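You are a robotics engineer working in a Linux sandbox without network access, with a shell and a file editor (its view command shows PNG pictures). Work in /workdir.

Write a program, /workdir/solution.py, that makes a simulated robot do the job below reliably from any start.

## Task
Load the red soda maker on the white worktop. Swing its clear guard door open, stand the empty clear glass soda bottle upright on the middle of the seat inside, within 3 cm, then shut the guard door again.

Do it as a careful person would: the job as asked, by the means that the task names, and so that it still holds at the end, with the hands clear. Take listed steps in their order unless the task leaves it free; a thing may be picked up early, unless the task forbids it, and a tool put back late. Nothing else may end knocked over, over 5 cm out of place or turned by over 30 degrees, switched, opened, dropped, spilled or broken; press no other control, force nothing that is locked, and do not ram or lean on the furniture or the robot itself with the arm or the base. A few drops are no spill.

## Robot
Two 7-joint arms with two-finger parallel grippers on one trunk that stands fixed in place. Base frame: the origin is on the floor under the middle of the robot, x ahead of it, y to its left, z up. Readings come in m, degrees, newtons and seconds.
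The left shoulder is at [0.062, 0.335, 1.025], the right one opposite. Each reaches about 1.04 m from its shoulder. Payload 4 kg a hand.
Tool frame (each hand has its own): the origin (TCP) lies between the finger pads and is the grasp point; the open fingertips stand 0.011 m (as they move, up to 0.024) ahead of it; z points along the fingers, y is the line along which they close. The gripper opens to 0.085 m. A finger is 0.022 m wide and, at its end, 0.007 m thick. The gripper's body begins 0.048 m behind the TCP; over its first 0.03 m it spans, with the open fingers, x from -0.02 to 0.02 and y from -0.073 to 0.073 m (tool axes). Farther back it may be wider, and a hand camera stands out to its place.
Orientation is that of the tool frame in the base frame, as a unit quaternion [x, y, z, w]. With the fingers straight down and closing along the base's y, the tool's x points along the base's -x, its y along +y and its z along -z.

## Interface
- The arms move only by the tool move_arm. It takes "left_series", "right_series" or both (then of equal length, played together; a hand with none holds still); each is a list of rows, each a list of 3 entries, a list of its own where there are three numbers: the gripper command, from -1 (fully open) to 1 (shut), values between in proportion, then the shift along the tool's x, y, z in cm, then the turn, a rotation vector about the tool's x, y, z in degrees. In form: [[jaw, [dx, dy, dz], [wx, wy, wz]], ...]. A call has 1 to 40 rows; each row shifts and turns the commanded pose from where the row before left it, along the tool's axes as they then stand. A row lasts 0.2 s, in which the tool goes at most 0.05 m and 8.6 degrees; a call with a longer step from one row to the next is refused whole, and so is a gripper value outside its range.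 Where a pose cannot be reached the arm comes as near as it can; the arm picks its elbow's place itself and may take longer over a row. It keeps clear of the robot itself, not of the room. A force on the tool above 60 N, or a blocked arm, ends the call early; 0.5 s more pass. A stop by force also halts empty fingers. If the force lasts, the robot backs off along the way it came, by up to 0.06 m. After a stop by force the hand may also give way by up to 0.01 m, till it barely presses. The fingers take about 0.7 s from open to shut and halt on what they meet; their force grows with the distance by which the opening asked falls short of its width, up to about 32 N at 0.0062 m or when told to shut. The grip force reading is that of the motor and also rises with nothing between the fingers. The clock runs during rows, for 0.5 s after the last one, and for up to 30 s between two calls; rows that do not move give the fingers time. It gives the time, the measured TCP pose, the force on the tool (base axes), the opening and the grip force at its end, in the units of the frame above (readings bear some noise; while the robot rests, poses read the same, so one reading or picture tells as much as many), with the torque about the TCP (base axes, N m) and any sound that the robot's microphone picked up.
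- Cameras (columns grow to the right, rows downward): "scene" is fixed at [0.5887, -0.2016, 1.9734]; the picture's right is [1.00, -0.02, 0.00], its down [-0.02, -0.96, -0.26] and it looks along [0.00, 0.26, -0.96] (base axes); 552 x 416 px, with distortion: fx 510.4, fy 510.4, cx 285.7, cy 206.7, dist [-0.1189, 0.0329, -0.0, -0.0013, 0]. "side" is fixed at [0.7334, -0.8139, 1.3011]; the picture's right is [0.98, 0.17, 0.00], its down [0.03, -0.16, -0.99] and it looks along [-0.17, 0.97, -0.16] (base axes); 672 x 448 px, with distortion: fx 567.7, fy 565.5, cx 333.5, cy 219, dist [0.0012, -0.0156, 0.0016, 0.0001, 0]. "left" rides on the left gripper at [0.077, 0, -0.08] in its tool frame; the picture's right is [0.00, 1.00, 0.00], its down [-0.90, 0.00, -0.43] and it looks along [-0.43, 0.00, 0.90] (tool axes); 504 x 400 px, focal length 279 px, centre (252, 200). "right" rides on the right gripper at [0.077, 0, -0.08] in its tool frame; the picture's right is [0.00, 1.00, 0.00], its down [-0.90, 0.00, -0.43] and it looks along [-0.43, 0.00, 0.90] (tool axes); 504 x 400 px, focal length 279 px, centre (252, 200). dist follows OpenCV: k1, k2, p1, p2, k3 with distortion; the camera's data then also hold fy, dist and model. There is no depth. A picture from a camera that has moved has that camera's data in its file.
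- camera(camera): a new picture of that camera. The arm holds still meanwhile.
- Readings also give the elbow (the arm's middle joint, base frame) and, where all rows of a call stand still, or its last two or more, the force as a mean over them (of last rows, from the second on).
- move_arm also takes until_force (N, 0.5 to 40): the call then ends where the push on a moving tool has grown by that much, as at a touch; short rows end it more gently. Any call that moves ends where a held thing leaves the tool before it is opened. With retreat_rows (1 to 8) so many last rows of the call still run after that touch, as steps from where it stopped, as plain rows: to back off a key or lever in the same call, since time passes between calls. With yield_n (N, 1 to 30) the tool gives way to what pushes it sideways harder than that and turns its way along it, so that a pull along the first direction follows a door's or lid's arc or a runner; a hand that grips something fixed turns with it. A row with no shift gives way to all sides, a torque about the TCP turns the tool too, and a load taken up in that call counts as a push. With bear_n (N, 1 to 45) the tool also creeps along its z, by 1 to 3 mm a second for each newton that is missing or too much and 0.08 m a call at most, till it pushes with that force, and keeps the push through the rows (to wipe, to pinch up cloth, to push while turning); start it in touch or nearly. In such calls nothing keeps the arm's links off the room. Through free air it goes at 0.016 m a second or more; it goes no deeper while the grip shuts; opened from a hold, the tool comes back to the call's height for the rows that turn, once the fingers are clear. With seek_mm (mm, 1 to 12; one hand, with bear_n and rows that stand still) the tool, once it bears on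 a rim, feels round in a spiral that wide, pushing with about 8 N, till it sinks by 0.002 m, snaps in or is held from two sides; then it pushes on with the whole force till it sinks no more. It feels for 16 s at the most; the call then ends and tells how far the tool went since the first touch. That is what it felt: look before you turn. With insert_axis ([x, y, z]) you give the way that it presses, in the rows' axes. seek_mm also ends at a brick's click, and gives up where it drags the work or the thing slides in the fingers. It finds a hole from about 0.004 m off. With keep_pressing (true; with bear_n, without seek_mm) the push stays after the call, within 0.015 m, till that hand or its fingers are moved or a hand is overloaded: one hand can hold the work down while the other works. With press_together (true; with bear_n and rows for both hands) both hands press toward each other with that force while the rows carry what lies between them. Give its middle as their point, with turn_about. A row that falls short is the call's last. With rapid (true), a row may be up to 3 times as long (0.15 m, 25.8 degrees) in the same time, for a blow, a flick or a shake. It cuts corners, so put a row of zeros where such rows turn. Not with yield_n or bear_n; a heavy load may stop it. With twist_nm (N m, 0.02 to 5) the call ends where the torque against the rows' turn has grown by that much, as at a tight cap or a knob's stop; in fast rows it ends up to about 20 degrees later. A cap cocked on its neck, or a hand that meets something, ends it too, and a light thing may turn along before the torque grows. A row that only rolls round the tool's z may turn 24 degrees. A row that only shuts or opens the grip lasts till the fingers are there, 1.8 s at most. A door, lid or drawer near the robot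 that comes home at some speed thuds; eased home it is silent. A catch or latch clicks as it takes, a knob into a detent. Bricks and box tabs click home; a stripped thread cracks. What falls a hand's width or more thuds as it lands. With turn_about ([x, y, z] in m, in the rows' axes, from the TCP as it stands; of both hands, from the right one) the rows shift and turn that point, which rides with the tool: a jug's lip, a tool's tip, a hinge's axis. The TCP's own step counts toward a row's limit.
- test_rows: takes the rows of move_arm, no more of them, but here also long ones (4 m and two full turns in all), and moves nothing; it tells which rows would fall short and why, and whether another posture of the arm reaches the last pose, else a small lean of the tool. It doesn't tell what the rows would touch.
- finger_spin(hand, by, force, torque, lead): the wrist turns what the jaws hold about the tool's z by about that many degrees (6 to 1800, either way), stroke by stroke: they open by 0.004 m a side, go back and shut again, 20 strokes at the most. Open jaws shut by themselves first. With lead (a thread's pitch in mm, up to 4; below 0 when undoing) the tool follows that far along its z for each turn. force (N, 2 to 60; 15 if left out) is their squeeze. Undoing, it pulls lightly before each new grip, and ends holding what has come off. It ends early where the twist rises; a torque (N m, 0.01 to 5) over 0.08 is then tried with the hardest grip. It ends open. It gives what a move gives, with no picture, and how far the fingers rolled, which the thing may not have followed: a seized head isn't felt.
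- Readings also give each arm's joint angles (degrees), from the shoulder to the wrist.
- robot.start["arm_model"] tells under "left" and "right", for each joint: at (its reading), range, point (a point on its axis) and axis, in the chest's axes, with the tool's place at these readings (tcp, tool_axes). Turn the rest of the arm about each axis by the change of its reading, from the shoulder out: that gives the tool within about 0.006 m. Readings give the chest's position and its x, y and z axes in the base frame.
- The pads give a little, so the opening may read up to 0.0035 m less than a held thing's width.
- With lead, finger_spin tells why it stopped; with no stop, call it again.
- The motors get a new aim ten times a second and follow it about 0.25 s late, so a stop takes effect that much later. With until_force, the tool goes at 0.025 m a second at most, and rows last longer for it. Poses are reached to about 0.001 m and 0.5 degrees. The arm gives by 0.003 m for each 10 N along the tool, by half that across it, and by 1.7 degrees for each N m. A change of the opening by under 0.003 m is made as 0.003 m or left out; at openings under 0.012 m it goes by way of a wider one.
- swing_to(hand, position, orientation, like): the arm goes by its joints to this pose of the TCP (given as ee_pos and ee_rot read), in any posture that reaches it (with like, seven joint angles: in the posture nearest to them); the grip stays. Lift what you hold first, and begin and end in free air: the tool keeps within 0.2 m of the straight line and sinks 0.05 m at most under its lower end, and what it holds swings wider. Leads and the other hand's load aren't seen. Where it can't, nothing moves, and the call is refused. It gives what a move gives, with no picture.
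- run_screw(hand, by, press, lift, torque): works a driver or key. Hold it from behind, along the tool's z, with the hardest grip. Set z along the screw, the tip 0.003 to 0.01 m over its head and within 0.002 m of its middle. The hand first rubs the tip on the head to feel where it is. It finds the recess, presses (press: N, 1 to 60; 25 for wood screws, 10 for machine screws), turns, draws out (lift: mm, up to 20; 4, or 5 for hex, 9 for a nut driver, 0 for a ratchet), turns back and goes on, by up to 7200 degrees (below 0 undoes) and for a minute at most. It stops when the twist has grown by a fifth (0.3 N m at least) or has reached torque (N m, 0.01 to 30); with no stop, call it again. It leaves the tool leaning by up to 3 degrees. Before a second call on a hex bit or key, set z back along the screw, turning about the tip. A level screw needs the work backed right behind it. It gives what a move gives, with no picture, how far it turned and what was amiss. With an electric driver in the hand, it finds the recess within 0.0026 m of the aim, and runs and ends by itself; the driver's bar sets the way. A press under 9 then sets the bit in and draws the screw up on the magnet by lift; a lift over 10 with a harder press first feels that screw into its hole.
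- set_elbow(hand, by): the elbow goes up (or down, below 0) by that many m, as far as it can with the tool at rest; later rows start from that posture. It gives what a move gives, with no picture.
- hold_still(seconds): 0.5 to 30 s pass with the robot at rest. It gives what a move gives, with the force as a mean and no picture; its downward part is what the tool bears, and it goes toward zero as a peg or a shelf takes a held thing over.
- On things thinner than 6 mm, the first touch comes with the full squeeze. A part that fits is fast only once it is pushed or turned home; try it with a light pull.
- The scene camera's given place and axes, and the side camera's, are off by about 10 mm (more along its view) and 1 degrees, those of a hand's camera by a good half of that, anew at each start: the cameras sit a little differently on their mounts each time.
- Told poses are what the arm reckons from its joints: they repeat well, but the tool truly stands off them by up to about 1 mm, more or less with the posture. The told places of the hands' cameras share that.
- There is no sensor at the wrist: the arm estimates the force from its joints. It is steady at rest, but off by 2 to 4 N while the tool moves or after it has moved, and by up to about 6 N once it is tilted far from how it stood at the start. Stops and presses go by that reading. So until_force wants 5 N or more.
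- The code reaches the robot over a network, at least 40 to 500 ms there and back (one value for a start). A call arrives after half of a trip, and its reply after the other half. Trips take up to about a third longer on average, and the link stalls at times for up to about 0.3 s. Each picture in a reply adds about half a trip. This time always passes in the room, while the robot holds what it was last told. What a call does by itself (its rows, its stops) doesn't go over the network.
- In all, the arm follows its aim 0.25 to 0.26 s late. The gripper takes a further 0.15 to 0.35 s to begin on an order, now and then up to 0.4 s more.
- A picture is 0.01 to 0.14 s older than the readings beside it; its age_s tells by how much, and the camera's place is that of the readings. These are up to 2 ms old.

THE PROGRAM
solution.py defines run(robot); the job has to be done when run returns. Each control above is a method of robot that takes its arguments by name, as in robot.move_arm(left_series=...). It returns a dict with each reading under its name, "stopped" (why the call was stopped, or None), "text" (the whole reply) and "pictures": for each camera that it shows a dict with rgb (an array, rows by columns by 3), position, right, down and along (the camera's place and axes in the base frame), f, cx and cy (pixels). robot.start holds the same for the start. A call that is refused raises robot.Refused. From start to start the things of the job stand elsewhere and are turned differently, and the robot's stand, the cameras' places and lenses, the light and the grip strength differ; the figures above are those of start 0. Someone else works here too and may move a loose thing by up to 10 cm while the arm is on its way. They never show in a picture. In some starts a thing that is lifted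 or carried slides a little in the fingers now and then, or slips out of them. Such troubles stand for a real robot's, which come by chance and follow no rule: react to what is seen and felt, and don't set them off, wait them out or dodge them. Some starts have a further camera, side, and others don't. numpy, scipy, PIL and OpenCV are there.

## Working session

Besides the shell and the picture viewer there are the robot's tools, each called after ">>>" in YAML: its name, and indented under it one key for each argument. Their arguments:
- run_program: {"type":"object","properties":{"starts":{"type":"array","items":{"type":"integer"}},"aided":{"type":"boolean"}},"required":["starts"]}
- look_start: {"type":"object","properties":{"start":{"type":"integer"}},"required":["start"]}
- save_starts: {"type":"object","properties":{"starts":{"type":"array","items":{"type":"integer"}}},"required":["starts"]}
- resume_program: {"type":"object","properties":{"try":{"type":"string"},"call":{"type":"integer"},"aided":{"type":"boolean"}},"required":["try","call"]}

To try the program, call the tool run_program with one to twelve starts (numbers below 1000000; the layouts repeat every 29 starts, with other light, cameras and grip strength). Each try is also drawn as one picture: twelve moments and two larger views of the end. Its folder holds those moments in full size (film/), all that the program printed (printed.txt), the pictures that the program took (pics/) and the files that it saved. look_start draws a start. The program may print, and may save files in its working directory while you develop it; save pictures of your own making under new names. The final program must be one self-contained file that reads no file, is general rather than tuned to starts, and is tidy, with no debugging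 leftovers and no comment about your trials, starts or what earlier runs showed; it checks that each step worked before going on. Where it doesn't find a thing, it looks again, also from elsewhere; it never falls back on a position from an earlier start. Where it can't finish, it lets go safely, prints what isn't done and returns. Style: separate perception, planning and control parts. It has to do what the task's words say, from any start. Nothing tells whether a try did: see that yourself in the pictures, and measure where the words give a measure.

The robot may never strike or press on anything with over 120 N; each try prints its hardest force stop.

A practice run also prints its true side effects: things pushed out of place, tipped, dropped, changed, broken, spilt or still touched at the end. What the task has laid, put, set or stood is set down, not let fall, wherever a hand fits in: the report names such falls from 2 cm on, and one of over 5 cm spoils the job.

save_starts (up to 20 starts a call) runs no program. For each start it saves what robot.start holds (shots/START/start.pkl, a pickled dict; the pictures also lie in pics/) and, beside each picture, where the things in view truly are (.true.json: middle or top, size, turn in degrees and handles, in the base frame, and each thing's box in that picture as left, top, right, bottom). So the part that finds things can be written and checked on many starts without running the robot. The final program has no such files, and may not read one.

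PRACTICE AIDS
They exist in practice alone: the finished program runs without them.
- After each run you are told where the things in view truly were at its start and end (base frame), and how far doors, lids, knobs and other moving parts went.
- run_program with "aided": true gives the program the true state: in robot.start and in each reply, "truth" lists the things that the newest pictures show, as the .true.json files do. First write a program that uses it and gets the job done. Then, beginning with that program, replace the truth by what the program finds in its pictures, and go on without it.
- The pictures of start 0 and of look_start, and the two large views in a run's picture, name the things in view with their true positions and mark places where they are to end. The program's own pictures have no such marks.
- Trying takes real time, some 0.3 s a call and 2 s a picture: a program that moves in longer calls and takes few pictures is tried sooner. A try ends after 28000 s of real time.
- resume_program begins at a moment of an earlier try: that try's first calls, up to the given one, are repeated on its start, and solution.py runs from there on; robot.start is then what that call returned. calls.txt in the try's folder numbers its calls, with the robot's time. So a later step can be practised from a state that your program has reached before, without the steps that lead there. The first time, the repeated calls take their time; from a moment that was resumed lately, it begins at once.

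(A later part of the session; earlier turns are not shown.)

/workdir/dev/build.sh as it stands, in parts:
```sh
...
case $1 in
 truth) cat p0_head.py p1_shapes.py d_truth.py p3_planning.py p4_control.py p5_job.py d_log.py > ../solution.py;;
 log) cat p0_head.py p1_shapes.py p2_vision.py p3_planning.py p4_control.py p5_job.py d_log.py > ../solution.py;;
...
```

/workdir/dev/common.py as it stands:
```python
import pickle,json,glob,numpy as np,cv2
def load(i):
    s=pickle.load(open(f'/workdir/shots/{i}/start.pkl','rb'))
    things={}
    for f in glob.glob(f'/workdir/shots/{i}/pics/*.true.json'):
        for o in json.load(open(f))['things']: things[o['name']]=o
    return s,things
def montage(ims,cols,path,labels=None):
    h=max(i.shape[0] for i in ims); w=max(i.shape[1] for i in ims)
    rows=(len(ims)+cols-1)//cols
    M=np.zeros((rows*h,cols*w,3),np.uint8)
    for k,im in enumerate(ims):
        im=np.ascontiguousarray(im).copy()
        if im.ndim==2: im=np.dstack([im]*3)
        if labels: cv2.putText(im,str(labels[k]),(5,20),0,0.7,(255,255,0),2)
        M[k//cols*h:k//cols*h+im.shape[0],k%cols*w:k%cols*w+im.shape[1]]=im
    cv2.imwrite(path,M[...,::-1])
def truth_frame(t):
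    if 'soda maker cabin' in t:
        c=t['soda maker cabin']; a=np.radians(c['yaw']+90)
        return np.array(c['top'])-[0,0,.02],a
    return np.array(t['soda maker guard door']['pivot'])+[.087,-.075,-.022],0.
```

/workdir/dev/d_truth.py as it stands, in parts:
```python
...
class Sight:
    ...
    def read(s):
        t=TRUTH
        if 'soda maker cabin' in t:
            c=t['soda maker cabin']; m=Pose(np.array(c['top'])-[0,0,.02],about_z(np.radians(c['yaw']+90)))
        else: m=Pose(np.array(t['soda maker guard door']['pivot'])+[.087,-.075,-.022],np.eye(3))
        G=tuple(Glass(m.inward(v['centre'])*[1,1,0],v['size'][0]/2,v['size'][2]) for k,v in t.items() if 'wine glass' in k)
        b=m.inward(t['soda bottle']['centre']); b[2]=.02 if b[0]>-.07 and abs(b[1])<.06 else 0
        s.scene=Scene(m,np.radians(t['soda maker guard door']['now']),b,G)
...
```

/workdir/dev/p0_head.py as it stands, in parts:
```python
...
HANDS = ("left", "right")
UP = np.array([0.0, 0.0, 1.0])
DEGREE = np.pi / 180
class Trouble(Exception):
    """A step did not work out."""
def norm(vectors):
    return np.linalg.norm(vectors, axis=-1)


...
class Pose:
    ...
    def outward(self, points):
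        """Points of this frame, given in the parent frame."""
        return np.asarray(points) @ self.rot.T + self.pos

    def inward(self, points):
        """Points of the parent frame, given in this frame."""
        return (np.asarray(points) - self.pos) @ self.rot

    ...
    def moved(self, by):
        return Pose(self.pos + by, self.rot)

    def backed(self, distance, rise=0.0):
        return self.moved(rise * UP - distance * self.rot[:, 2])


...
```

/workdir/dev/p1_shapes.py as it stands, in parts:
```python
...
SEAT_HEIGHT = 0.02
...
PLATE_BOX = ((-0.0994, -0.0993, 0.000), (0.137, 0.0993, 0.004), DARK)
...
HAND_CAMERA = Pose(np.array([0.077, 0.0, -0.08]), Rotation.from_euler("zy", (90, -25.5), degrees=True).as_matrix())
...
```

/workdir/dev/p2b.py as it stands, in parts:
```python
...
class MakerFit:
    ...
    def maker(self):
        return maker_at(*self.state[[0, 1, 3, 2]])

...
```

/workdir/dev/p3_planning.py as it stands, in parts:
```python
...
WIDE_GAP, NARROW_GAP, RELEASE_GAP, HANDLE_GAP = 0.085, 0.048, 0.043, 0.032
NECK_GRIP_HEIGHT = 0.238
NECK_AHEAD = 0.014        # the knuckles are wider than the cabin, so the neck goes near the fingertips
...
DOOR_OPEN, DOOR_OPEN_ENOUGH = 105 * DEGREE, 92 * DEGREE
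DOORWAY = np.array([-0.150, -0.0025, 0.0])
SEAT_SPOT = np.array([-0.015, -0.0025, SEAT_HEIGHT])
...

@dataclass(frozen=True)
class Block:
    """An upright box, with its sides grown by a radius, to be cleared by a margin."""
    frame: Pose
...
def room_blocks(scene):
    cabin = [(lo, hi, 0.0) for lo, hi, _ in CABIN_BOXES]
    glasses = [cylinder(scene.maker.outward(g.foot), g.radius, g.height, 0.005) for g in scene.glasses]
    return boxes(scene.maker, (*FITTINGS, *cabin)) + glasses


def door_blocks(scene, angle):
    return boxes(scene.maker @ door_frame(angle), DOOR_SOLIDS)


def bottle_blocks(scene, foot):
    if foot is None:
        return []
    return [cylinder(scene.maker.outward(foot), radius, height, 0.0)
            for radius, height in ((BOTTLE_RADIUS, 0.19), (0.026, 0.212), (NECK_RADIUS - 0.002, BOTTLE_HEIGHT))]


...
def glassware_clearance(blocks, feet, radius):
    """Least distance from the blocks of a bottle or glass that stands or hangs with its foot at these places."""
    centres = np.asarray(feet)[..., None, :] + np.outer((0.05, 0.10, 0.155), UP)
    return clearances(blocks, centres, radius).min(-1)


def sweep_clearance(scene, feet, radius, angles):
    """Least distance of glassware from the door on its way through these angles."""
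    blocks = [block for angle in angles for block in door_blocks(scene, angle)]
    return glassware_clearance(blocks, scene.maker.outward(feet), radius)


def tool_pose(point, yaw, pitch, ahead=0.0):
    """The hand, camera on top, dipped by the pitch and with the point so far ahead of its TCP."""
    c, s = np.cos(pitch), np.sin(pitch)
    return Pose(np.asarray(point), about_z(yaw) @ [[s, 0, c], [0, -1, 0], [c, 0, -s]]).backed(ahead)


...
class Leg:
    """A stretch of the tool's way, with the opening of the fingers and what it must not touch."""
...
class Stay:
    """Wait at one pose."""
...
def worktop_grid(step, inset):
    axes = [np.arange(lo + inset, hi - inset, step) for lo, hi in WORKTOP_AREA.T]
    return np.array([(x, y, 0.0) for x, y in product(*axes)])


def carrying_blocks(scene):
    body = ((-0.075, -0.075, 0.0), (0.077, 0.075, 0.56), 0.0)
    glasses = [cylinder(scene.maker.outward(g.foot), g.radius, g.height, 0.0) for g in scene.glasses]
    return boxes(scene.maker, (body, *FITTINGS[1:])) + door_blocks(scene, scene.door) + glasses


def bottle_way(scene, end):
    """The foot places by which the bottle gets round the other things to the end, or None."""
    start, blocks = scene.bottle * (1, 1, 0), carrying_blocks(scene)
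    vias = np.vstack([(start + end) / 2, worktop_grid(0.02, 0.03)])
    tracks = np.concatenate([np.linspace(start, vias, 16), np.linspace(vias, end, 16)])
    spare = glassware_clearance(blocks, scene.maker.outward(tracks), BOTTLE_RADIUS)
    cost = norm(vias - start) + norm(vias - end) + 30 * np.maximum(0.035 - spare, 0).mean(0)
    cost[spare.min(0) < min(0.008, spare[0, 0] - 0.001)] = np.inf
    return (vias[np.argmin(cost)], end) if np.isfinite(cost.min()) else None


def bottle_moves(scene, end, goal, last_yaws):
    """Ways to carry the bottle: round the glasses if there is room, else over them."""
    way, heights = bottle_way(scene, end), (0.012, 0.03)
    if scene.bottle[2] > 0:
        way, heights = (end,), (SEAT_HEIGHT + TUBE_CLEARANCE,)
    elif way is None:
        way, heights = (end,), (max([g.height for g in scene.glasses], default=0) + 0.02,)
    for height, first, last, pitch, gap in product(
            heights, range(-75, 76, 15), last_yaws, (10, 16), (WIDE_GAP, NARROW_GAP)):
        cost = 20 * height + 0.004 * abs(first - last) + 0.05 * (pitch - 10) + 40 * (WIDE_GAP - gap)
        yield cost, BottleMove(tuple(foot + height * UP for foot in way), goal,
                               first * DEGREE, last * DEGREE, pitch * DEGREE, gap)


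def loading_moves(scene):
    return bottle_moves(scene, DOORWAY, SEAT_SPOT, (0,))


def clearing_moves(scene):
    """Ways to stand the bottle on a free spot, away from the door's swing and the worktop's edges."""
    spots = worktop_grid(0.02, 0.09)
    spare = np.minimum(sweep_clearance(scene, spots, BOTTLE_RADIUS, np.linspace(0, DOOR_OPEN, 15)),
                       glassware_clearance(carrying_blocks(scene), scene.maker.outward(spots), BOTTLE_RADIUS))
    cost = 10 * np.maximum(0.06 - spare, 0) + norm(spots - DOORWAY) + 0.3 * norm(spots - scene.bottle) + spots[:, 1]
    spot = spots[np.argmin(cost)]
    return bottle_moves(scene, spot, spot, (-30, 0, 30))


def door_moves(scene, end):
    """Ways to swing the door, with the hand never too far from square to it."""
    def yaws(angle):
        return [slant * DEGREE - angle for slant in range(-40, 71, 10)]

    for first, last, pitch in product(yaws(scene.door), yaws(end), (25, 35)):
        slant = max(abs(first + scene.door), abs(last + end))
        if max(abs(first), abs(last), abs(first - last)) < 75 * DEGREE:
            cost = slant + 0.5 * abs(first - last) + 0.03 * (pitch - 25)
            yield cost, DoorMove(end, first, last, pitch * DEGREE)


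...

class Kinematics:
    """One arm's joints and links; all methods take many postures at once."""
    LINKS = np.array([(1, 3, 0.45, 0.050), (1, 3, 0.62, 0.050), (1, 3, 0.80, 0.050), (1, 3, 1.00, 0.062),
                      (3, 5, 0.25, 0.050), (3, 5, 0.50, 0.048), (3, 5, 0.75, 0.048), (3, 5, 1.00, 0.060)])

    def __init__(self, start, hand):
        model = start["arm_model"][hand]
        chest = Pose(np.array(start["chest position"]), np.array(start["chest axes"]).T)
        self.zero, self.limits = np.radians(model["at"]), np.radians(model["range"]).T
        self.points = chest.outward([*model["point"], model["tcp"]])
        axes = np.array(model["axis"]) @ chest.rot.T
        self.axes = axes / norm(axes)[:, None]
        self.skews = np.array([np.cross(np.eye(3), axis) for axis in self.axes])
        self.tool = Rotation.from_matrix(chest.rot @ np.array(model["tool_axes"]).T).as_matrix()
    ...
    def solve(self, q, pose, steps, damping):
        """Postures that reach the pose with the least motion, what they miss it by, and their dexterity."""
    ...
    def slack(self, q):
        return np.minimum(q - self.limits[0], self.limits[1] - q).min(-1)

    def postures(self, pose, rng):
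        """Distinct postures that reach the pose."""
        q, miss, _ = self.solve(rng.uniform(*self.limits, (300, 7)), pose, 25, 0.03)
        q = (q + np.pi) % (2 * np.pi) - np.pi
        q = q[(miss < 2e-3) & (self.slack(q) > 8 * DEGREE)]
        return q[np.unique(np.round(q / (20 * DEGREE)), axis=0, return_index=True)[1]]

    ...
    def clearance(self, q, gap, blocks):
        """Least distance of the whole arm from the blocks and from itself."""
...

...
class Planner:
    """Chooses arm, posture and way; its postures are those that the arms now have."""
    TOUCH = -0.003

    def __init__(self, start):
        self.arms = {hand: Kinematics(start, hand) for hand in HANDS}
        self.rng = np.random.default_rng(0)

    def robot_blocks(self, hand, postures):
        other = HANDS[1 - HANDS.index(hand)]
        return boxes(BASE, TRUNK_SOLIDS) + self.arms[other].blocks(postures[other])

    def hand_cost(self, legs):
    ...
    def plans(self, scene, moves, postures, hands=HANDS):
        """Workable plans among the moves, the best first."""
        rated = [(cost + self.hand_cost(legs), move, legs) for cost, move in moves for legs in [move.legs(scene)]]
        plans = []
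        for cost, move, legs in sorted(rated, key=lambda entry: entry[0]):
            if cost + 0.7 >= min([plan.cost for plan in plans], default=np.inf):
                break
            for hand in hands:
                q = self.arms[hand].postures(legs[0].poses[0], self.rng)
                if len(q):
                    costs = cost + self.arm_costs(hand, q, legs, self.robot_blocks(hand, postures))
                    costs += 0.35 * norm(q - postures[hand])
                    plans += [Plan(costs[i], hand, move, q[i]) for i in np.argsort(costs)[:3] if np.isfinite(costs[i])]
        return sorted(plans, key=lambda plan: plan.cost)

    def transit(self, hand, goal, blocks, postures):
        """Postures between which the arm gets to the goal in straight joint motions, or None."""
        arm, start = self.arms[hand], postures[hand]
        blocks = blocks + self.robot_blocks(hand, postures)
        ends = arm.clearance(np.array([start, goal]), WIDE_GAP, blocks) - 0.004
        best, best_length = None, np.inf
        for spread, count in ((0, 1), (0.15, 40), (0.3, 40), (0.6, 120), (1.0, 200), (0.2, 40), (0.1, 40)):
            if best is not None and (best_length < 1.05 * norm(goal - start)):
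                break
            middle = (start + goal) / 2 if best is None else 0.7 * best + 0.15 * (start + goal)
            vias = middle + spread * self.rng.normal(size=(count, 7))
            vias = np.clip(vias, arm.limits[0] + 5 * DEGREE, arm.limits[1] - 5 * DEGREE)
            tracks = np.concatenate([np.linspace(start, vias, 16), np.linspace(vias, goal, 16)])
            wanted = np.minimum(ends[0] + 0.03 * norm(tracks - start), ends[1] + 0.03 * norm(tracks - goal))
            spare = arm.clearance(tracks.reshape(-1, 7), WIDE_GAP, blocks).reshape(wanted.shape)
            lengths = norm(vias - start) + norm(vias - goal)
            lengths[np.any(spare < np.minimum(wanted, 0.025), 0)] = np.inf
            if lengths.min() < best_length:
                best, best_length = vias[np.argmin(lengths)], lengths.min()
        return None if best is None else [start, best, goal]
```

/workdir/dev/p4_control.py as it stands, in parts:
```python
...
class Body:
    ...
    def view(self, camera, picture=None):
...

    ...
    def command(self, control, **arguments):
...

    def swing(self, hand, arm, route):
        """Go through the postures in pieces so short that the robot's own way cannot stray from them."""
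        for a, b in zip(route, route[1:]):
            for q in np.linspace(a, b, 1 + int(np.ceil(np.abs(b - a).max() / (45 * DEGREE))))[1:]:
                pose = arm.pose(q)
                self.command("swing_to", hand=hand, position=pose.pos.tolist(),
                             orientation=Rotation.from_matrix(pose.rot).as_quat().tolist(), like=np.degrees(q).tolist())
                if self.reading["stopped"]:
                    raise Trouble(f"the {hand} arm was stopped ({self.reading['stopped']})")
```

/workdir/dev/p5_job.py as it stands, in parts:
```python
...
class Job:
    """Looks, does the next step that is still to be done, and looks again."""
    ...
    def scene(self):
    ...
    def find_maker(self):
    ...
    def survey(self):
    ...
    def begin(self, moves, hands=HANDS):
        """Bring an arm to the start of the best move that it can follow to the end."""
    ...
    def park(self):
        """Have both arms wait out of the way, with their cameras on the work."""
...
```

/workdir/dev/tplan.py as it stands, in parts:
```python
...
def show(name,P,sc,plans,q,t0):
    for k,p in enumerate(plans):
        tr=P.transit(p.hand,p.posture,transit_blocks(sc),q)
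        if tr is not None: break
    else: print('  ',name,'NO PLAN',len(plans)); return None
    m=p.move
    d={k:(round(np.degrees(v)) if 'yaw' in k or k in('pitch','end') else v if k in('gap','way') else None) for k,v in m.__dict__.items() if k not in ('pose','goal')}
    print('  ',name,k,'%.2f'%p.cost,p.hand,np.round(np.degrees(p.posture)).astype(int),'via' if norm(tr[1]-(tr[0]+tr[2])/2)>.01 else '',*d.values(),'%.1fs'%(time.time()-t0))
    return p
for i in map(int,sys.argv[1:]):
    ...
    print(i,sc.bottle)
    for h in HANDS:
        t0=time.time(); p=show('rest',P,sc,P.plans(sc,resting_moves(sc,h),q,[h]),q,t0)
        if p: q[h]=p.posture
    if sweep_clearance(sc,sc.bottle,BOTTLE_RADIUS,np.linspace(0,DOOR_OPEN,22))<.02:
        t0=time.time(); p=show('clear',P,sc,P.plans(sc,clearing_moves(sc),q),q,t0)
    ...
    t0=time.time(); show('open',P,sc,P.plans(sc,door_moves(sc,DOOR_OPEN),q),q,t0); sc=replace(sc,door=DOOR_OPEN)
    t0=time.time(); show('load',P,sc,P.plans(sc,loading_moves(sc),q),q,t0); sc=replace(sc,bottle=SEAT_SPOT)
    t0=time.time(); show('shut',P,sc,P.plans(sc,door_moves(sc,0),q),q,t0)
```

```bash
cd /workdir/dev; cp p3_planning.py old_p3.py; python - <<'E'
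s=open('p3_planning.py').read()
def rep(a,b,cnt=1):
    global s
    assert a in s,a
    s=s.replace(a,b)
def between(a,b,new):
    global s
    i=s.index(a); j=s.index(b,i) if b else len(s)
    s=s[:i]+new+s[j:]
between('DOORWAY = np','\n\n@dataclass','''CARRY_HEIGHT = SEAT_HEIGHT + 0.016    # low, yet over the seat's edge should the bottle slide a little
DOORWAY = np.array([-0.155, -0.0025, 0.0])
SEAT_SPOT = np.array([-0.015, -0.0025, SEAT_HEIGHT])
UNDER_THE_TUBE = np.array([(-0.028, -0.0025, CARRY_HEIGHT), (-0.028, -0.0025, SEAT_HEIGHT + 0.005),
                           SEAT_SPOT + 0.005 * UP])
''')
between('@dataclass(frozen=True)\nclass BottleMove','@dataclass(frozen=True)\nclass Stay','''def neck_pose(scene, foot, yaw, pitch):
    return scene.maker @ tool_pose(foot + NECK_GRIP_HEIGHT * UP, yaw, pitch, NECK_AHEAD)


@dataclass(frozen=True)
class BottleMove:
    """Take the bottle by its neck and carry it to the goal; each stop is a place of its foot and the hand's yaw."""
    stops: tuple
    goal: np.ndarray
    first_yaw: float
    pitch: float
    gap: float

    def legs(self, scene):
        grip = neck_pose(scene, scene.bottle, self.first_yaw, self.pitch)
        lifted = grip.moved((self.stops[0][0][2] - scene.bottle[2]) * UP)
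        carry = [neck_pose(scene, foot, yaw, self.pitch) for foot, yaw in self.stops]
        down = neck_pose(scene, self.goal, self.stops[-1][1], self.pitch)
        blocks = room_blocks(scene) + door_blocks(scene, scene.door)
        reach = [grip.backed(0.10, 0.08), grip.backed(0.025, 0.045), grip]
        leave = [down, down.backed(0.05), down.backed(0.19 if self.goal[2] > 0 else 0.09, 0.05)]
        return (Leg(leave[:0:-1] + [grip] if scene.bottle[2] > 0 else reach, self.gap,
                    blocks + bottle_blocks(scene, scene.bottle)),
                Leg([grip, lifted, *carry, down], 2 * NECK_RADIUS, blocks),
                Leg(leave, RELEASE_GAP, blocks))


''')
rep("body = ((-0.075, -0.075, 0.0), (0.077, 0.075, 0.56), 0.0)","body = (PLATE_BOX[0], (*PLATE_BOX[1][:2], 0.56), 0.0)")
between('def bottle_way','def door_moves','''def bottle_way(scene, end):
    """The places by which the bottle's foot gets to the end: low and round the glasses, or else over them."""
    start, blocks = scene.bottle, carrying_blocks(scene)
    vias = np.vstack([(start + end) / 2, worktop_grid(0.02, 0.03)])
    tracks = np.concatenate([np.linspace(start, vias, 16), np.linspace(vias, end, 16)])
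    spare = glassware_clearance(blocks, scene.maker.outward(tracks), BOTTLE_RADIUS)
    cost = norm(vias - start) + norm(vias - end) + 30 * np.maximum(0.035 - spare, 0).mean(0)
    cost[spare.min(0) < min(0.008, spare[0, 0] - 0.001, spare[-1, 0] - 0.001)] = np.inf
    if np.isfinite(cost.min()):
        return vias[np.argmin(cost)] + CARRY_HEIGHT * UP, end + CARRY_HEIGHT * UP
    height = max([glass.height for glass in scene.glasses], default=0) + CARRY_HEIGHT
    return end + height * UP, end + CARRY_HEIGHT * UP


def bottle_moves(scene, way, straight_in, goal, last_yaws, pitches):
    """Ways to carry the bottle; the hand turns along the way, and no more once it goes straight in."""
    gone = np.cumsum(norm(np.diff([scene.bottle, *way], axis=0)[:, :2]) + 1e-6)
    for first, last, pitch, gap in product(range(-75, 76, 15), last_yaws, pitches, (WIDE_GAP, NARROW_GAP)):
        yaws = np.r_[np.interp(gone, (0, gone[-1]), (first, last)), np.full(len(straight_in), last)] * DEGREE
        cost = 0.004 * abs(first - last) + 0.05 * (pitch - 10) + 40 * (WIDE_GAP - gap)
        yield cost, BottleMove(tuple(zip([*way, *straight_in], yaws)), goal, first * DEGREE, pitch * DEGREE, gap)


def loading_moves(scene):
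    if scene.bottle[2] > 0:
        return [(0.0, BottleMove(((UNDER_THE_TUBE[-1], 0.0),), SEAT_SPOT, 0.0, 10 * DEGREE, RELEASE_GAP))]
    return bottle_moves(scene, bottle_way(scene, DOORWAY), UNDER_THE_TUBE, SEAT_SPOT, (0,), (10, 16))


def clearing_moves(scene):
    """Ways to stand the bottle on a free spot, away from the door's swing and the worktop's edges."""
    spots = worktop_grid(0.02, 0.09)
    spare = np.minimum(sweep_clearance(scene, spots, BOTTLE_RADIUS, np.linspace(scene.door, DOOR_OPEN, 15)),
                       glassware_clearance(carrying_blocks(scene), scene.maker.outward(spots), BOTTLE_RADIUS))
    cost = 10 * np.maximum(0.06 - spare, 0) + norm(spots - DOORWAY) + 0.3 * norm(spots - scene.bottle) + spots[:, 1]
    spot = spots[np.argmin(cost)]
    return bottle_moves(scene, bottle_way(scene, spot), (), spot, (-30, 0, 30), (10, 16, 40))


''')
rep('''class Kinematics:''','''def lookout_moves(scene, hand):
    """Poses over the worktop's front edge from which the camera looks steeply down on the glassware."""
    best = np.array([-0.45, 0.20 if hand == "left" else -0.08, 0.58])
    for shift, yaw in product(product((0, -0.06), (0, -0.08, 0.08, 0.16), (0, -0.05)), (0, -25, 25, -50, 50)):
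        tool = tool_pose(np.zeros(3), yaw * DEGREE, 55 * DEGREE)
        yield 15 * norm(shift) + 0.04 * abs(yaw), Stay(scene.maker @ tool.moved(best + shift - (tool @ HAND_CAMERA).pos))


class Kinematics:''')
between('    def postures(self, pose, rng)','        q = (q + np.pi)','''    def postures(self, pose, near, rng):
        """Distinct postures that reach the pose, some of them sought near the given one."""
        seeds = np.vstack([rng.normal(near, 0.4, (100, 7)), rng.uniform(*self.limits, (200, 7))])
        q, miss, _ = self.solve(seeds, pose, 25, 0.03)
''')
rep("q = self.arms[hand].postures(legs[0].poses[0], self.rng)","q = self.arms[hand].postures(legs[0].poses[0], postures[hand], self.rng)")
rep("costs += 0.35 * norm(q - postures[hand])","costs += np.maximum(norm(q - postures[hand]), self.USUAL_SWING) - self.USUAL_SWING\n                    costs += 0.2 * norm(q - postures[hand])")
rep("    TOUCH = -0.003\n","    TOUCH = -0.003\n    USUAL_SWING = 2.5\n")
rep("cost + 0.7 >=","cost + 0.4 >=")
between('    def transit(self',None,'''    def transit(self, hand, goal, blocks, postures):
        """Postures between which the arm gets to the goal in straight joint motions, or None."""
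        arm, start = self.arms[hand], postures[hand]
        blocks = blocks + self.robot_blocks(hand, postures)
        ends = arm.clearance(np.array([start, goal]), WIDE_GAP, blocks) - 0.004

        def free(a, b, steps=16):
            tracks = np.linspace(a, b, steps)
            wanted = np.minimum(ends[0] + 0.03 * norm(tracks - start), ends[1] + 0.03 * norm(tracks - goal))
            spare = arm.clearance(tracks.reshape(-1, 7), WIDE_GAP, blocks).reshape(wanted.shape)
            return np.all(spare > np.minimum(wanted, 0.025), 0)

        if free(start[None], goal, 32)[0]:
            return [start, goal]
        for spread in (0.15, 0.3, 0.6):
            vias = np.linspace(start, goal, 200) + spread * self.rng.normal(size=(200, 7))
            vias = vias[(arm.slack(vias) > 5 * DEGREE) & free(vias, vias, 1)]
            firsts, lasts = np.vstack([start, vias[free(start, vias)]]), np.vstack([goal, vias[free(vias, goal)]])
            lengths = norm(firsts - start)[:, None] + norm(firsts[:, None] - lasts) + norm(lasts - goal)
            for batch in np.array_split(np.argsort(lengths, None)[:400], 8):
                i, j = np.unravel_index(batch, lengths.shape)
                if len(batch) and len(works := np.flatnonzero(free(firsts[i], lasts[j], 24))):
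                    return [start, firsts[i[works[0]]], lasts[j[works[0]]], goal]
        return None
''')
open('p3_planning.py','w').write(s)
s=open('tplan.py').read()
between("    d={k:","    return p","""    d=[round(np.degrees(v)) if 'yaw' in k or k in('pitch','end') else v if k=='gap' else v[0][0] if k=='stops' else sc.maker.inward(v.pos) if k=='pose' else '' for k,v in m.__dict__.items()]
    L=sum(norm(a-b) for a,b in zip(tr,tr[1:]))
    print('  ',name,k or '','%.1f'%p.cost,p.hand[0],np.round(np.degrees(p.posture)).astype(int),'L%.1f'%L+'v'*(len(tr)>2),*d,'%.0fs'%(time.time()-t0))
""")
rep("    if sweep_cl","    for h in HANDS:\n        t0=time.time(); show('look',P,sc,P.plans(sc,lookout_moves(sc,h),q,[h]),q,t0)\n    if sweep_cl")
open('tplan.py','w').write(s)
E
(python tplan.py $(seq 0 14) > /tmp/tp1.txt 2>&1 &) ; python tplan.py $(seq 15 28) > /tmp/tp2.txt 2>&1; sleep 40; cat /tmp/tp1.txt /tmp/tp2.txt > /tmp/tp.txt; grep -E '^[0-9]|load|clear|NO|Err' /tmp/tp.txt | paste -sd' ' | sed 's/ \([0-9]\+ \[-0\)/\n\1/g' | tr -s ' '; grep -A7 -E '^(0|1|6|16|24) ' /tmp/tp.txt | tr -s ' '
```

```text
0 [-0.285 -0.111 0. ] load 4.7 r [-103 -85 -21 118 -105 88 37] L6.5v [-0.27 -0.09 0.036] 0 10 0.085 7s
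1 [-0.251 -0.072 0. ] load 4.6 r [-109 -83 -32 111 -114 79 37] L4.8v [-0.25 -0.07 0.036] 0 10 0.085 5s
2 [-0.266 -0.082 0. ] load 4.8 r [-107 -88 -18 114 -108 90 29] L5.0v [-0.25 -0.07 0.036] 0 10 0.085 7s
3 [-0.142 0.117 0. ] clear 0.5 r [ 43 23 34 91 -113 38 110] L1.9 [-0.23 -0.07 0.036] 45 10 0.085 4s load 4.6 r [ 12 3 -21 115 -67 -36 57] L2.6 [-0.21 -0.13 0.036] 0 10 0.085 3s
4 [-0.363 -0.098 0. ] load 4.8 l [ 33 -3 -24 120 -62 -30 52] L2.6 [-0.35 -0.09 0.036] -30 10 0.085 4s
5 [-0.186 -0.221 0. ] load 4.6 r [ 5 0 -18 117 -56 -28 48] L2.5 [-0.21 -0.15 0.036] 0 10 0.085 4s
6 [-0.38 0.086 0. ] load 5.3 l [-122 -92 -20 98 -34 84 -13] L5.1v [-0.33 0.05 0.036] 45 10 0.085 10s
7 [-0.316 -0.134 0. ] load 4.6 r [-109 -78 -26 123 -110 89 51] L4.3v [-0.31 -0.13 0.036] 0 10 0.085 6s
8 [-0.23 -0.067 0. ] clear 0.4 r [ 19 7 28 111 -100 55 116] L1.5 [-0.22 -0.109 0.036] 45 10 0.085 4s load 4.6 r [ 27 2 -12 116 -72 -40 59] L2.6 [-0.21 -0.15 0.036] 0 10 0.085 4s
9 [-0.399 0.05 0. ] load 5.4 r [-100 -95 -3 100 -100 98 6] L5.7v [-0.39 0.05 0.036] 0 10 0.085 11s
10 [-0.237 -0.243 0. ] load 4.8 l [-104 -88 -30 80 -117 70 7] L4.5v [-0.23 -0.23 0.036] -15 10 0.085 7s
11 [-0.29 -0.095 0. ] load 4.6 l [-103 -86 -29 108 -121 84 32] L5.2v [-0.29 -0.09 0.036] -15 10 0.085 6s
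12 [-0.302 -0.107 0. ] load 4.8 l [ 22 4 -29 114 -53 -27 47] L2.5 [-0.29 -0.11 0.036] -30 10 0.085 4s
13 [-0.204 -0.269 0. ] load 4.9 r [ 24 3 -10 114 -79 -50 63] L2.8 [-0.23 -0.19 0.036] -15 10 0.085 4s
14 [-0.254 -0.172 0. ] load 4.7 l [ 32 15 -24 102 -59 -30 57] L2.6 [-0.25 -0.17 0.036] -30 10 0.085 5s
15 [-0.325 0.02 0. ] load 4.7 l [-102 -91 -19 106 -104 85 19] L5.5v [-0.31 0.01 0.036] 0 10 0.085 7s
16 [-0.23 -0.137 0. ] load 4.5 r [ 13 -3 -20 120 -68 -35 56] L2.5 [-0.23 -0.13 0.036] 0 10 0.085 2s
17 [-0.22 0.161 0. ] clear 0.5 r [ 28 22 17 91 -102 49 110] L1.7 [-0.21 -0.15 0.036] 60 10 0.085 3s load 4.6 r [ 24 2 -14 115 -72 -40 59] L2.6 [-0.21 -0.15 0.036] 0 10 0.085 4s
18 [-0.306 -0.171 0. ] load 4.5 r [-106 -84 -27 115 -97 74 32] L4.1v [-0.29 -0.15 0.036] -15 10 0.085 5s
19 [-0.12 -0.158 0. ] load 4.5 r [ 12 12 -20 105 -65 -35 59] L2.5 [-0.21 -0.15 0.036] 0 10 0.085 3s
20 [-0.31 0.037 0. ] load 4.7 l [ 20 -7 -28 123 -70 -34 57] L2.6 [-0.29 0.03 0.036] -15 10 0.085 4s
21 [-0.13 -0.158 0. ] load 4.9 r [ 13 16 -16 99 -65 -32 60] L2.5 [-0.21 -0.13 0.036] 0 10 0.085 5s
22 [-0.292 0.113 0. ] clear 0.5 r [ 22 11 11 105 -101 50 115] L1.7 [-0.251 -0.019 0.036] 60 10 0.085 6s load 4.7 r [ 28 2 -10 116 -72 -40 59] L2.6 [-0.21 -0.15 0.036] 0 10 0.085 4s
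23 [-0.352 -0.053 0. ] load 4.7 l [ 25 -1 -32 118 -61 -30 51] L2.5v [-0.35 -0.05 0.036] -30 10 0.085 5s
24 [-0.297 -0.197 0. ] load 4.9 l [ 14 19 -43 100 -38 -20 47] L2.7v [-0.29 -0.19 0.036] -45 10 0.085 7s
25 [-0.402 0.057 0. ] load 5.4 r [ 39 -12 -18 127 -66 -29 54] L2.6 [-0.39 0.05 0.036] 30 10 0.085 8s
26 [-0.294 -0.049 0. ] load 4.7 r [ 19 -6 -25 122 -65 -31 54] L2.5 [-0.29 -0.05 0.036] 15 10 0.085 4s
27 [-0.317 -0.23 0. ] load 4.8 l [-104 -91 -9 70 -103 86 -19] L4.6v [-0.31 -0.21 0.036] 0 10 0.085 7s
28 [-0.233 -0.142 0. ] load 4.9 r [-114 -83 -32 111 -118 82 39] L4.2v [-0.23 -0.13 0.036] 0 10 0.085 9s
0 [-0.285 -0.111 0. ]
 rest 0.4 l [ 3 -26 43 90 -51 89 71] L2.1 [-0.585 0.36 0.49 ] 0s
 rest 0.4 r [ 4 -26 43 90 -50 89 70] L2.1 [-0.585 -0.36 0.49 ] 0s
 look 0.6 l [ 36 -1 4 54 18 96 -25] L2.4 [-0.467 0.2 0.47 ] 0s
 look 1.4 r [48 4 14 49 4 92 -8] L2.1 [-0.466 -0.087 0.47 ] 0s
 open 3.0 l [ 51 23 42 66 -35 43 24] L1.8v 105 -30 -35 35 5s
 load 4.7 r [-103 -85 -21 118 -105 88 37] L6.5v [-0.27 -0.09 0.036] 0 10 0.085 7s
 shut 3.0 l [ 27 4 35 88 -47 52 59] L1.2v 0 -35 0 35 3s
1 [-0.251 -0.072 0. ]
 rest 0.4 l [ 5 -26 44 90 -50 89 71] L2.1 [-0.635 0.41 0.49 ] 0s
 rest 0.4 r [-13 -26 34 93 -54 88 70] L2.1 [-0.635 -0.31 0.49 ] 0s
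 look 0.7 l [ 46 9 18 43 14 97 -24] L2.4 [-0.467 0.2 0.47 ] 0s
 look 1.1 r [ 54 11 27 41 11 98 -24] L2.6 [-0.467 -0.08 0.47 ] 0s
 open 3.5 l [ 54 29 44 72 -55 27 40] L1.9v 105 -30 -35 25 4s
 load 4.6 r [-109 -83 -32 111 -114 79 37] L4.8v [-0.25 -0.07 0.036] 0 10 0.085 5s
 shut 3.7 l [ 30 8 35 96 -71 40 80] L1.4v 0 -35 -10 25 5s
--
6 [-0.38 0.086 0. ]
 rest 1.1 l [-26 -15 -52 85 56 85 -73] L2.0 [-0.427 -0.028 0.49 ] 0s
 rest 2.0 r [ 93 -59 37 71 7 91 30] L3.7 [-0.986 -0.488 0.49 ] 1s
 look 1.1 l [-25 -30 5 82 11 94 -11] L1.7 [-0.467 0.2 0.42 ] 0s
 look 11.8 r [ 54 34 34 14 -41 101 19] L2.3v [-0.526 -0.167 0.42 ] 3s
 open 3.2 l [ 20 0 14 91 48 58 -66] L1.5 105 0 -35 35 3s
 load 5.3 l [-122 -92 -20 98 -34 84 -13] L5.1v [-0.33 0.05 0.036] 45 10 0.085 10s
 shut 3.6 l [ 29 -47 44 101 25 58 9] L2.6 0 -35 0 35 4s
--
16 [-0.23 -0.137 0. ]
 rest 1.6 l [ 88 -61 12 88 41 82 -10] L3.4 [-0.585 0.41 0.49 ] 0s
 rest 0.4 r [ -9 -25 37 92 -54 90 71] L2.1 [-0.585 -0.31 0.49 ] 0s
 look 0.6 l [ 68 3 32 50 19 97 -29] L1.5 [-0.467 0.2 0.47 ] 0s
 look 1.2 r [ 50 5 8 48 22 99 -33] L2.7 [-0.467 -0.08 0.47 ] 0s
 open 3.0 l [ 45 26 11 57 13 44 -22] L2.0 105 -20 -35 35 4s
 load 4.5 r [ 13 -3 -20 120 -68 -35 56] L2.5 [-0.23 -0.13 0.036] 0 10 0.085 2s
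 shut 3.3 l [ 39 4 39 88 -42 47 51] L2.4 0 -35 -10 35 4s
--
24 [-0.297 -0.197 0. ]
 rest 0.4 l [ 11 -26 48 89 -49 90 71] L2.2 [-0.585 0.41 0.49 ] 0s
 rest 0.5 r [ 24 -38 38 92 -30 72 51] L2.5 [-0.585 -0.31 0.49 ] 0s
 look 0.8 l [ 62 3 24 50 19 98 -30] L2.5v [-0.467 0.2 0.47 ] 1s
 look 0.9 r [ 64 5 25 48 19 98 -31] L2.2 [-0.467 -0.08 0.47 ] 0s
 open 3.0 l [ 62 32 62 61 -49 50 26] L2.1v 105 -30 -35 35 6s
 load 4.9 l [ 14 19 -43 100 -38 -20 47] L2.7v [-0.29 -0.19 0.036] -45 10 0.085 7s
 shut 3.1 l [ 30 4 29 87 -41 46 50] L1.4v 0 -35 -10 35 4s
```

```bash
cd /workdir/dev; python - <<'E'
s=open('p3_planning.py').read()
def rep(a,b,cnt=1):
    global s
    assert a in s,a
    s=s.replace(a,b)
rep("costs += np.maximum(norm(q - postures[hand]), self.USUAL_SWING) - self.USUAL_SWING\n                    costs += 0.2 * norm(q - postures[hand])","costs += norm(self.JOINT_COSTS * (q - postures[hand]))")
rep("    USUAL_SWING = 2.5\n","    JOINT_COSTS = np.array([1.2, 1.5, 0.5, 0.3, 0.2, 0.2, 0.2])\n")
rep("cost + 0.4 >=","cost + 0.8 >=")
rep('''    cost = norm(vias - start) + norm(vias - end) + 30 * np.maximum(0.035 - spare, 0).mean(0)
''','''    cost = np.sum(norm(np.diff(tracks, axis=0)) * (1 + 100 * np.maximum(0.03 - spare[1:], 0)), 0)
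''')
open('p3_planning.py','w').write(s)
E
(python tplan.py $(seq 0 14) > /tmp/tp1.txt 2>&1 &) ; python tplan.py $(seq 15 28) > /tmp/tp2.txt 2>&1; sleep 20; cat /tmp/tp1.txt /tmp/tp2.txt > /tmp/tp.txt; grep -E '^[0-9]|load|NO|Err' /tmp/tp.txt | paste -sd' ' | sed 's/ \([0-9]\+ \[-0\)/\n\1/g' | tr -s ' '; grep -A7 -E '^(6) ' /tmp/tp.txt | tr -s ' '; grep -E 'L[4-9]' /tmp/tp.txt
```

```text
0 [-0.285 -0.111 0. ] load 5.1 r [ 11 -1 -43 118 -82 -53 63] L3.0 [-0.17 -0.01 0.036] 0 10 0.085 4s
1 [-0.251 -0.072 0. ] load 5.3 r [ 7 7 -38 111 -73 -47 62] L2.7 [-0.17 -0.01 0.036] 0 10 0.085 5s
2 [-0.266 -0.082 0. ] load 5.2 r [ 30 4 -27 113 -82 -57 64] L3.0 [-0.17 -0.01 0.036] 0 10 0.085 4s
3 [-0.142 0.117 0. ] load 5.0 r [ 11 3 -23 115 -67 -36 57] L2.6 [-0.17 -0.01 0.036] 0 10 0.085 4s
4 [-0.363 -0.098 0. ] load 5.2 l [ 16 -3 -40 119 -61 -29 51] L2.7 [-0.19 -0.01 0.036] -30 10 0.085 5s
5 [-0.186 -0.221 0. ] load 5.1 r [ 12 0 -11 118 -56 -28 48] L2.4 [-0.17 -0.01 0.036] 0 10 0.085 4s
6 [-0.38 0.086 0. ] load 1 7.2 l [-120 -85 -23 93 -32 87 -15] L5.6v [-0.21 0.01 0.036] 45 16 0.085 13s
7 [-0.316 -0.134 0. ] load 5.2 r [ -2 -9 -35 123 -72 -33 57] L2.5 [-0.17 -0.01 0.036] 0 10 0.085 5s
8 [-0.23 -0.067 0. ] load 5.1 r [ 27 2 -11 116 -72 -40 59] L2.6 [-0.17 -0.01 0.036] 0 10 0.085 4s
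9 [-0.399 0.05 0. ] load 5.5 r [ 15 5 -57 114 -80 -58 64] L3.2 [-0.19 0.01 0.036] 15 10 0.085 8s
10 [-0.237 -0.243 0. ] load 5.9 l [ 16 27 -45 90 -60 -34 71] L2.7 [-0.17 -0.01 0.036] -30 10 0.085 9s
11 [-0.29 -0.095 0. ] load 5.5 l [ 11 13 -48 107 -70 -48 64] L2.8 [-0.17 -0.01 0.036] -15 10 0.085 7s
12 [-0.302 -0.107 0. ] load 5.1 r [ 13 -2 -43 119 -84 -55 64] L3.1 [-0.17 -0.01 0.036] 0 10 0.085 4s
13 [-0.204 -0.269 0. ] load 5.1 r [ 21 3 -14 114 -79 -50 63] L2.8 [-0.17 -0.01 0.036] -15 10 0.085 4s
14 [-0.254 -0.172 0. ] load 4.9 r [ 8 -5 -29 121 -73 -38 59] L2.7 [-0.17 -0.01 0.036] 0 10 0.085 3s
15 [-0.325 0.02 0. ] load 5.4 l [ 2 0 -46 118 -67 -35 56] L2.7 [-0.19 0.01 0.036] -15 10 0.085 7s
16 [-0.23 -0.137 0. ] load 4.9 r [ 12 -3 -21 120 -68 -35 56] L2.4 [-0.17 -0.01 0.036] 0 10 0.085 3s
17 [-0.22 0.161 0. ] load 5.1 r [ 23 2 -16 115 -72 -40 59] L2.6 [-0.17 -0.01 0.036] 0 10 0.085 4s
18 [-0.306 -0.171 0. ] load 5.4 r [ 3 4 -47 114 -85 -65 64] L3.1 [-0.17 -0.01 0.036] -15 10 0.085 7s
19 [-0.12 -0.158 0. ] load 5.2 r [ 12 12 -20 105 -65 -35 59] L2.5 [-0.19 -0.13 0.036] 0 10 0.085 3s
20 [-0.31 0.037 0. ] load 5.0 l [ 15 -7 -33 122 -70 -33 56] L2.6 [-0.19 0.01 0.036] -15 10 0.085 4s
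21 [-0.13 -0.158 0. ] load 5.7 r [ 10 17 -20 99 -65 -33 61] L2.5 [-0.19 -0.11 0.036] 0 10 0.085 6s
22 [-0.292 0.113 0. ] load 5.0 r [ 13 2 -26 115 -72 -41 59] L2.7 [-0.17 -0.01 0.036] 0 10 0.085 4s
23 [-0.352 -0.053 0. ] load 5.4 r [ 15 -6 -48 121 -91 -59 65] L3.1 [-0.19 -0.01 0.036] 0 10 0.085 7s
24 [-0.297 -0.197 0. ] load 5.7 l [ 12 20 -46 100 -40 -21 50] L2.8v [-0.17 -0.01 0.036] -45 10 0.085 9s
25 [-0.402 0.057 0. ] load 5.9 r [ 26 -13 -28 126 -63 -25 50] L2.5 [-0.19 0.01 0.036] 30 10 0.085 8s
26 [-0.294 -0.049 0. ] load 5.1 r [ 16 -6 -27 122 -65 -30 53] L2.5 [-0.19 -0.01 0.036] 15 10 0.085 4s
27 [-0.317 -0.23 0. ] load 5.7 l [ 16 19 -49 101 -62 -40 65] L2.7 [-0.17 -0.01 0.036] -30 10 0.085 10s
28 [-0.233 -0.142 0. ] load 5.5 r [ 7 7 -33 111 -70 -42 61] L2.7 [-0.17 -0.01 0.036] 0 10 0.085 8s
6 [-0.38 0.086 0. ]
 rest 1.5 l [-32 -18 -54 85 52 82 -70] L2.0 [-0.427 -0.028 0.49 ] 0s
 rest 2.0 r [ 74 -42 64 71 -26 96 59] L3.9 [-0.986 -0.488 0.49 ] 0s
 look 1.4 l [-30 -30 4 82 8 93 -8] L1.7 [-0.467 0.2 0.42 ] 0s
 look 13.5 r [ 57 35 49 14 -54 102 20] L1.9 [-0.526 -0.167 0.42 ] 2s
 open 3.7 l [-48 -4 -5 95 -42 49 54] L2.9 105 -40 -35 35 4s
 load 1 7.2 l [-120 -85 -23 93 -32 87 -15] L5.6v [-0.21 0.01 0.036] 45 16 0.085 13s
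 shut 4.1 l [ -45 -13 32 101 134 -71 -105] L3.6v 0 -35 -40 35 5s
   load 1 7.2 l [-120  -85  -23   93  -32   87  -15] L5.6v [-0.21   0.01   0.036]  45 16 0.085 13s
   rest  1.6 l [  10  -25   48   89  130  -91 -109] L5.2v [-0.585  0.41   0.49 ] 1s
   look  1.7 l [ 32   4 -10  49  23  99 -32] L4.4v [-0.467  0.2    0.47 ] 1s
```

```bash
cd /workdir/dev; python - <<'E'
s=open('p3_planning.py').read()
def rep(a,b,cnt=1):
    global s
    assert a in s,a
    s=s.replace(a,b)
rep("q = q[(miss < 2e-3) & (self.slack(q) > 8 * DEGREE)]","q = q[(miss < 2e-3) & (self.slack(q) > 8 * DEGREE) & np.all(np.abs(q) < self.UNTWISTED, 1)]")
rep("(3, 5, 1.00, 0.060)])\n","(3, 5, 1.00, 0.060)])\n    UNTWISTED = np.radians([100, 75, 100, 180, 125, 180, 180])\n")
rep("rng.uniform(*self.limits, (200, 7))","rng.uniform(-2, 2, (200, 7))")
open('p3_planning.py','w').write(s)
s=open('tplan.py').read()
rep("t0=time.time(); show('load',P,sc,P.plans(sc,loading_moves(sc),q),q,t0); sc","""t0=time.time()
    if not show('load',P,sc,P.plans(sc,loading_moves(sc),q),q,t0):
        t0=time.time(); p=show('stage',P,sc,P.plans(sc,clearing_moves(sc),q),q,t0)
        if p: sc=replace(sc,bottle=p.move.goal); show('load',P,sc,P.plans(sc,loading_moves(sc),q),q,t0)
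    sc""")
open('tplan.py','w').write(s)
E
python tplan.py 6 | tr -s ' ' & python tplan.py 16 7 | tr -s ' '; wait; python - <<'E'
import sys; sys.path.insert(0,'/workdir/dev')
from common import *
s,t=load(6); print(s['left_joint angles'],s['right_joint angles'],s['arm_model']['left']['range']); 
for k,v in t.items(): print(k,v.get('centre'),v.get('top'),v.get('pivot'))
E
```

```text
6 [-0.38 0.086 0. ]
 rest 1.5 l [-32 -18 -54 85 52 82 -70] L2.0 [-0.427 -0.028 0.49 ] 0s
 rest 2.0 r [ 79 -48 56 71 -16 93 51] L3.8 [-0.986 -0.488 0.49 ] 0s
 look 1.4 l [-30 -30 4 82 8 93 -8] L1.7 [-0.467 0.2 0.42 ] 0s
 look 13.6 r [ 56 35 45 14 -50 102 20] L2.0 [-0.526 -0.167 0.42 ] 2s
 open 3.7 l [-48 -4 -5 95 -42 49 54] L2.9 105 -40 -35 35 2s
 load 7.8 l [ -12 -21 -53 116 56 92 -104] L0.9 [-0.21 0.01 0.036] 15 16 0.085 8s
 shut 4.1 l [-37 -15 37 101 -43 69 73] L3.4 0 -35 -40 35 3s
16 [-0.23 -0.137 0. ]
 rest 1.6 l [ 12 -26 48 89 -49 90 71] L4.5v [-0.585 0.41 0.49 ] 1s
 rest 1.0 r [ 7 -30 39 92 -44 81 64] L2.1 [-0.585 -0.31 0.49 ] 0s
 look 1.6 l [ 32 4 -10 49 23 99 -32] L2.6v [-0.467 0.2 0.47 ] 1s
 look 1.9 r [ 40 6 -4 47 24 100 -34] L2.5 [-0.467 -0.08 0.47 ] 0s
 open 4.2 l [32 25 1 60 2 41 -2] L2.3v 105 -30 -35 35 4s
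 load 4.9 r [ 13 -3 -20 120 -68 -35 56] L2.4 [-0.17 -0.01 0.036] 0 10 0.085 2s
 shut 3.7 l [ 25 4 23 87 -40 46 50] L1.4v 0 -35 -10 35 3s
7 [-0.316 -0.134 0. ]
 rest 1.2 l [ 87 -60 11 89 42 82 -12] L3.0 [-0.635 0.41 0.49 ] 0s
 rest 1.1 r [ 7 -33 37 93 -41 77 59] L2.2 [-0.635 -0.31 0.49 ] 0s
 look 2.3 l [ 53 9 28 43 11 97 -23] L1.7 [-0.467 0.2 0.47 ] 0s
 look 1.9 r [ 41 11 6 40 18 99 -28] L2.4 [-0.467 -0.08 0.47 ] 0s
 open 5.7 l [ 58 30 51 72 118 -30 -136] L3.7 105 -30 -35 25 4s
 load 5.2 r [ -2 -9 -35 123 -72 -33 57] L2.5 [-0.17 -0.01 0.036] 0 10 0.085 2s
 shut 5.6 l [ 50 11 61 97 -77 47 82] L3.2 0 -35 -10 25 2s
[-60.2, -10.8, -33.2, 72.0, -6.7, 117.0, -155.8] [79.8, 20.9, 111.0, 93.0, -19.4, 94.4, -149.0] [[-175.0, 175.0], [-126.0, 126.0], [-175.0, 175.0], [2.0, 145.0], [-175.0, 175.0], [-117.0, 117.0], [-175.0, 175.0]]
soda maker guard door [0.629, 0.619, 1.16] None [0.568, 0.674, 0.932]
soda bottle [0.353, 0.474, 1.035] None None
soda maker cabin None [0.682, 0.682, 0.93] None
spotted white wine glass [0.281, 0.674, 1.007] None None
```

```bash
cd /workdir/dev; python - <<'E'
s=open('p3_planning.py').read()
def rep(a,b,cnt=1):
    global s
    assert a in s,a
    s=s.replace(a,b)
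rep("costs += norm(self.JOINT_COSTS * (q - postures[hand]))","costs += norm(self.JOINT_COSTS * (q - self.EASY)) + 0.1 * norm(q - postures[hand])")
rep("    JOINT_COSTS = np.array([1.2, 1.5, 0.5, 0.3, 0.2, 0.2, 0.2])\n","    EASY = np.radians([10, -15, 0, 90, -30, 50, 40])\n    JOINT_COSTS = np.array([1.2, 1.5, 0.5, 0.3, 0.3, 0.2, 0.2])\n")
open('p3_planning.py','w').write(s)
E
(python tplan.py $(seq 0 14) > /tmp/tp1.txt 2>&1 &) ; python tplan.py $(seq 15 28) > /tmp/tp2.txt 2>&1; sleep 20; cat /tmp/tp1.txt /tmp/tp2.txt > /tmp/tp.txt; grep -A7 -E '^(6|7|16) ' /tmp/tp.txt | tr -s ' '; echo; grep -E 'L(3.[3-9]|[4-9])|NO|stage|Err' /tmp/tp.txt| tr -s ' '; grep -c 'v ' /tmp/tp.txt
```

```text
6 [-0.38 0.086 0. ]
 rest 1.8 l [-12 -12 -46 85 61 91 -77] L2.1 [-0.427 -0.028 0.49 ] 0s
 rest 2.2 r [ 80 -49 55 71 -15 92 50] L3.8 [-0.986 -0.488 0.49 ] 1s
 look 1.8 l [-10 -31 6 82 19 96 -21] L1.6 [-0.467 0.2 0.42 ] 0s
 look 13.3 r [ 52 34 19 13 -28 100 18] L2.1v [-0.526 -0.167 0.42 ] 3s
 open 3.7 l [ 17 1 11 91 48 58 -66] L1.3 105 0 -35 35 2s
 load 8.3 l [ 0 -16 -49 116 58 99 -108] L0.8 [-0.21 0.01 0.036] 15 16 0.085 7s
 shut 4.1 l [ 18 -40 49 101 8 54 26] L2.8 0 -35 0 35 3s
7 [-0.316 -0.134 0. ]
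 rest 0.8 l [ 4 -25 44 90 -51 90 71] L2.6 [-0.635 0.41 0.49 ] 0s
 rest 0.8 r [ 7 -33 37 93 -41 77 59] L2.2 [-0.635 -0.31 0.49 ] 0s
 look 1.5 l [ 34 9 -1 42 19 98 -27] L2.5 [-0.467 0.2 0.47 ] 0s
 look 1.8 r [ 38 11 1 40 20 99 -28] L2.4 [-0.467 -0.08 0.47 ] 0s
 open 4.7 l [ 30 27 16 69 -54 31 54] L1.7v 105 -40 -35 25 5s
 load 5.0 r [ -3 -9 -36 123 -72 -33 57] L2.5 [-0.17 -0.01 0.036] 0 10 0.085 2s
 shut 4.3 l [ 9 8 10 95 -67 36 77] L1.4v 0 -35 -30 25 3s
--
16 [-0.23 -0.137 0. ]
 rest 1.0 l [ 12 -26 48 89 -49 90 71] L4.5v [-0.585 0.41 0.49 ] 1s
 rest 0.8 r [ 2 -28 39 92 -47 84 66] L2.1 [-0.585 -0.31 0.49 ] 0s
 look 1.5 l [ 21 4 -23 49 25 99 -33] L2.7 [-0.467 0.2 0.47 ] 0s
 look 1.7 r [ 19 2 -26 62 25 90 -39] L2.6 [-0.467 -0.08 0.42 ] 0s
 open 4.1 l [30 25 -2 60 4 41 -3] L2.4v 105 -30 -35 35 3s
 load 4.8 r [ 17 -3 -17 120 -68 -35 56] L2.4 [-0.17 -0.01 0.036] 0 10 0.085 0s
 shut 3.5 l [ 12 4 9 87 -38 45 48] L1.4v 0 -35 -10 35 2s

 rest 2.2 r [ 80 -49 55 71 -15 92 50] L3.8 [-0.986 -0.488 0.49 ] 1s
 rest 1.0 l [ 12 -26 48 89 -49 90 71] L4.5v [-0.585 0.41 0.49 ] 1s
52
```

```bash
cd /workdir/dev; python - <<'E'
s=open('p4_control.py').read()
def rep(a,b,cnt=1):
    global s
    assert a in s,a
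    s=s.replace(a,b)
i=s.index("    def swing(self")
s=s[:i]+'''    def swing(self, hand, arm, route, piece=45 * DEGREE):
        """Go through the postures in pieces so short that the robot's own way cannot stray from them."""
        for a, b in zip(route, route[1:]):
            postures = np.linspace(a, b, 1 + int(np.ceil(np.abs(b - a).max() / piece)))
            for last, q in zip(postures, postures[1:]):
                pose = arm.pose(q)
                try:
                    self.command("swing_to", hand=hand, position=pose.pos.tolist(), like=np.degrees(q).tolist(),
                                 orientation=Rotation.from_matrix(pose.rot).as_quat().tolist())
                except Trouble:
                    if piece < 20 * DEGREE:
                        raise
                    self.swing(hand, arm, [last, q], piece / 3)
                if self.reading["stopped"]:
                    raise Trouble(f"the {hand} arm was stopped ({self.reading['stopped']})")
'''
open('p4_control.py','w').write(s)
E
cat > x_look.py <<'E'

def run(robot):
    job = Job(robot)
    job.find_maker(); job.park(); job.survey()
    for hand in HANDS:
        job.begin(lookout_moves(job.scene, hand), [hand]); job.body.view(hand)
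        job.park()
E
cat p0_head.py p1_shapes.py d_truth.py p3_planning.py p4_control.py p5_job.py x_look.py d_log.py > ../solution.py; python -m py_compile ../solution.py
```

```text
(no output)
```

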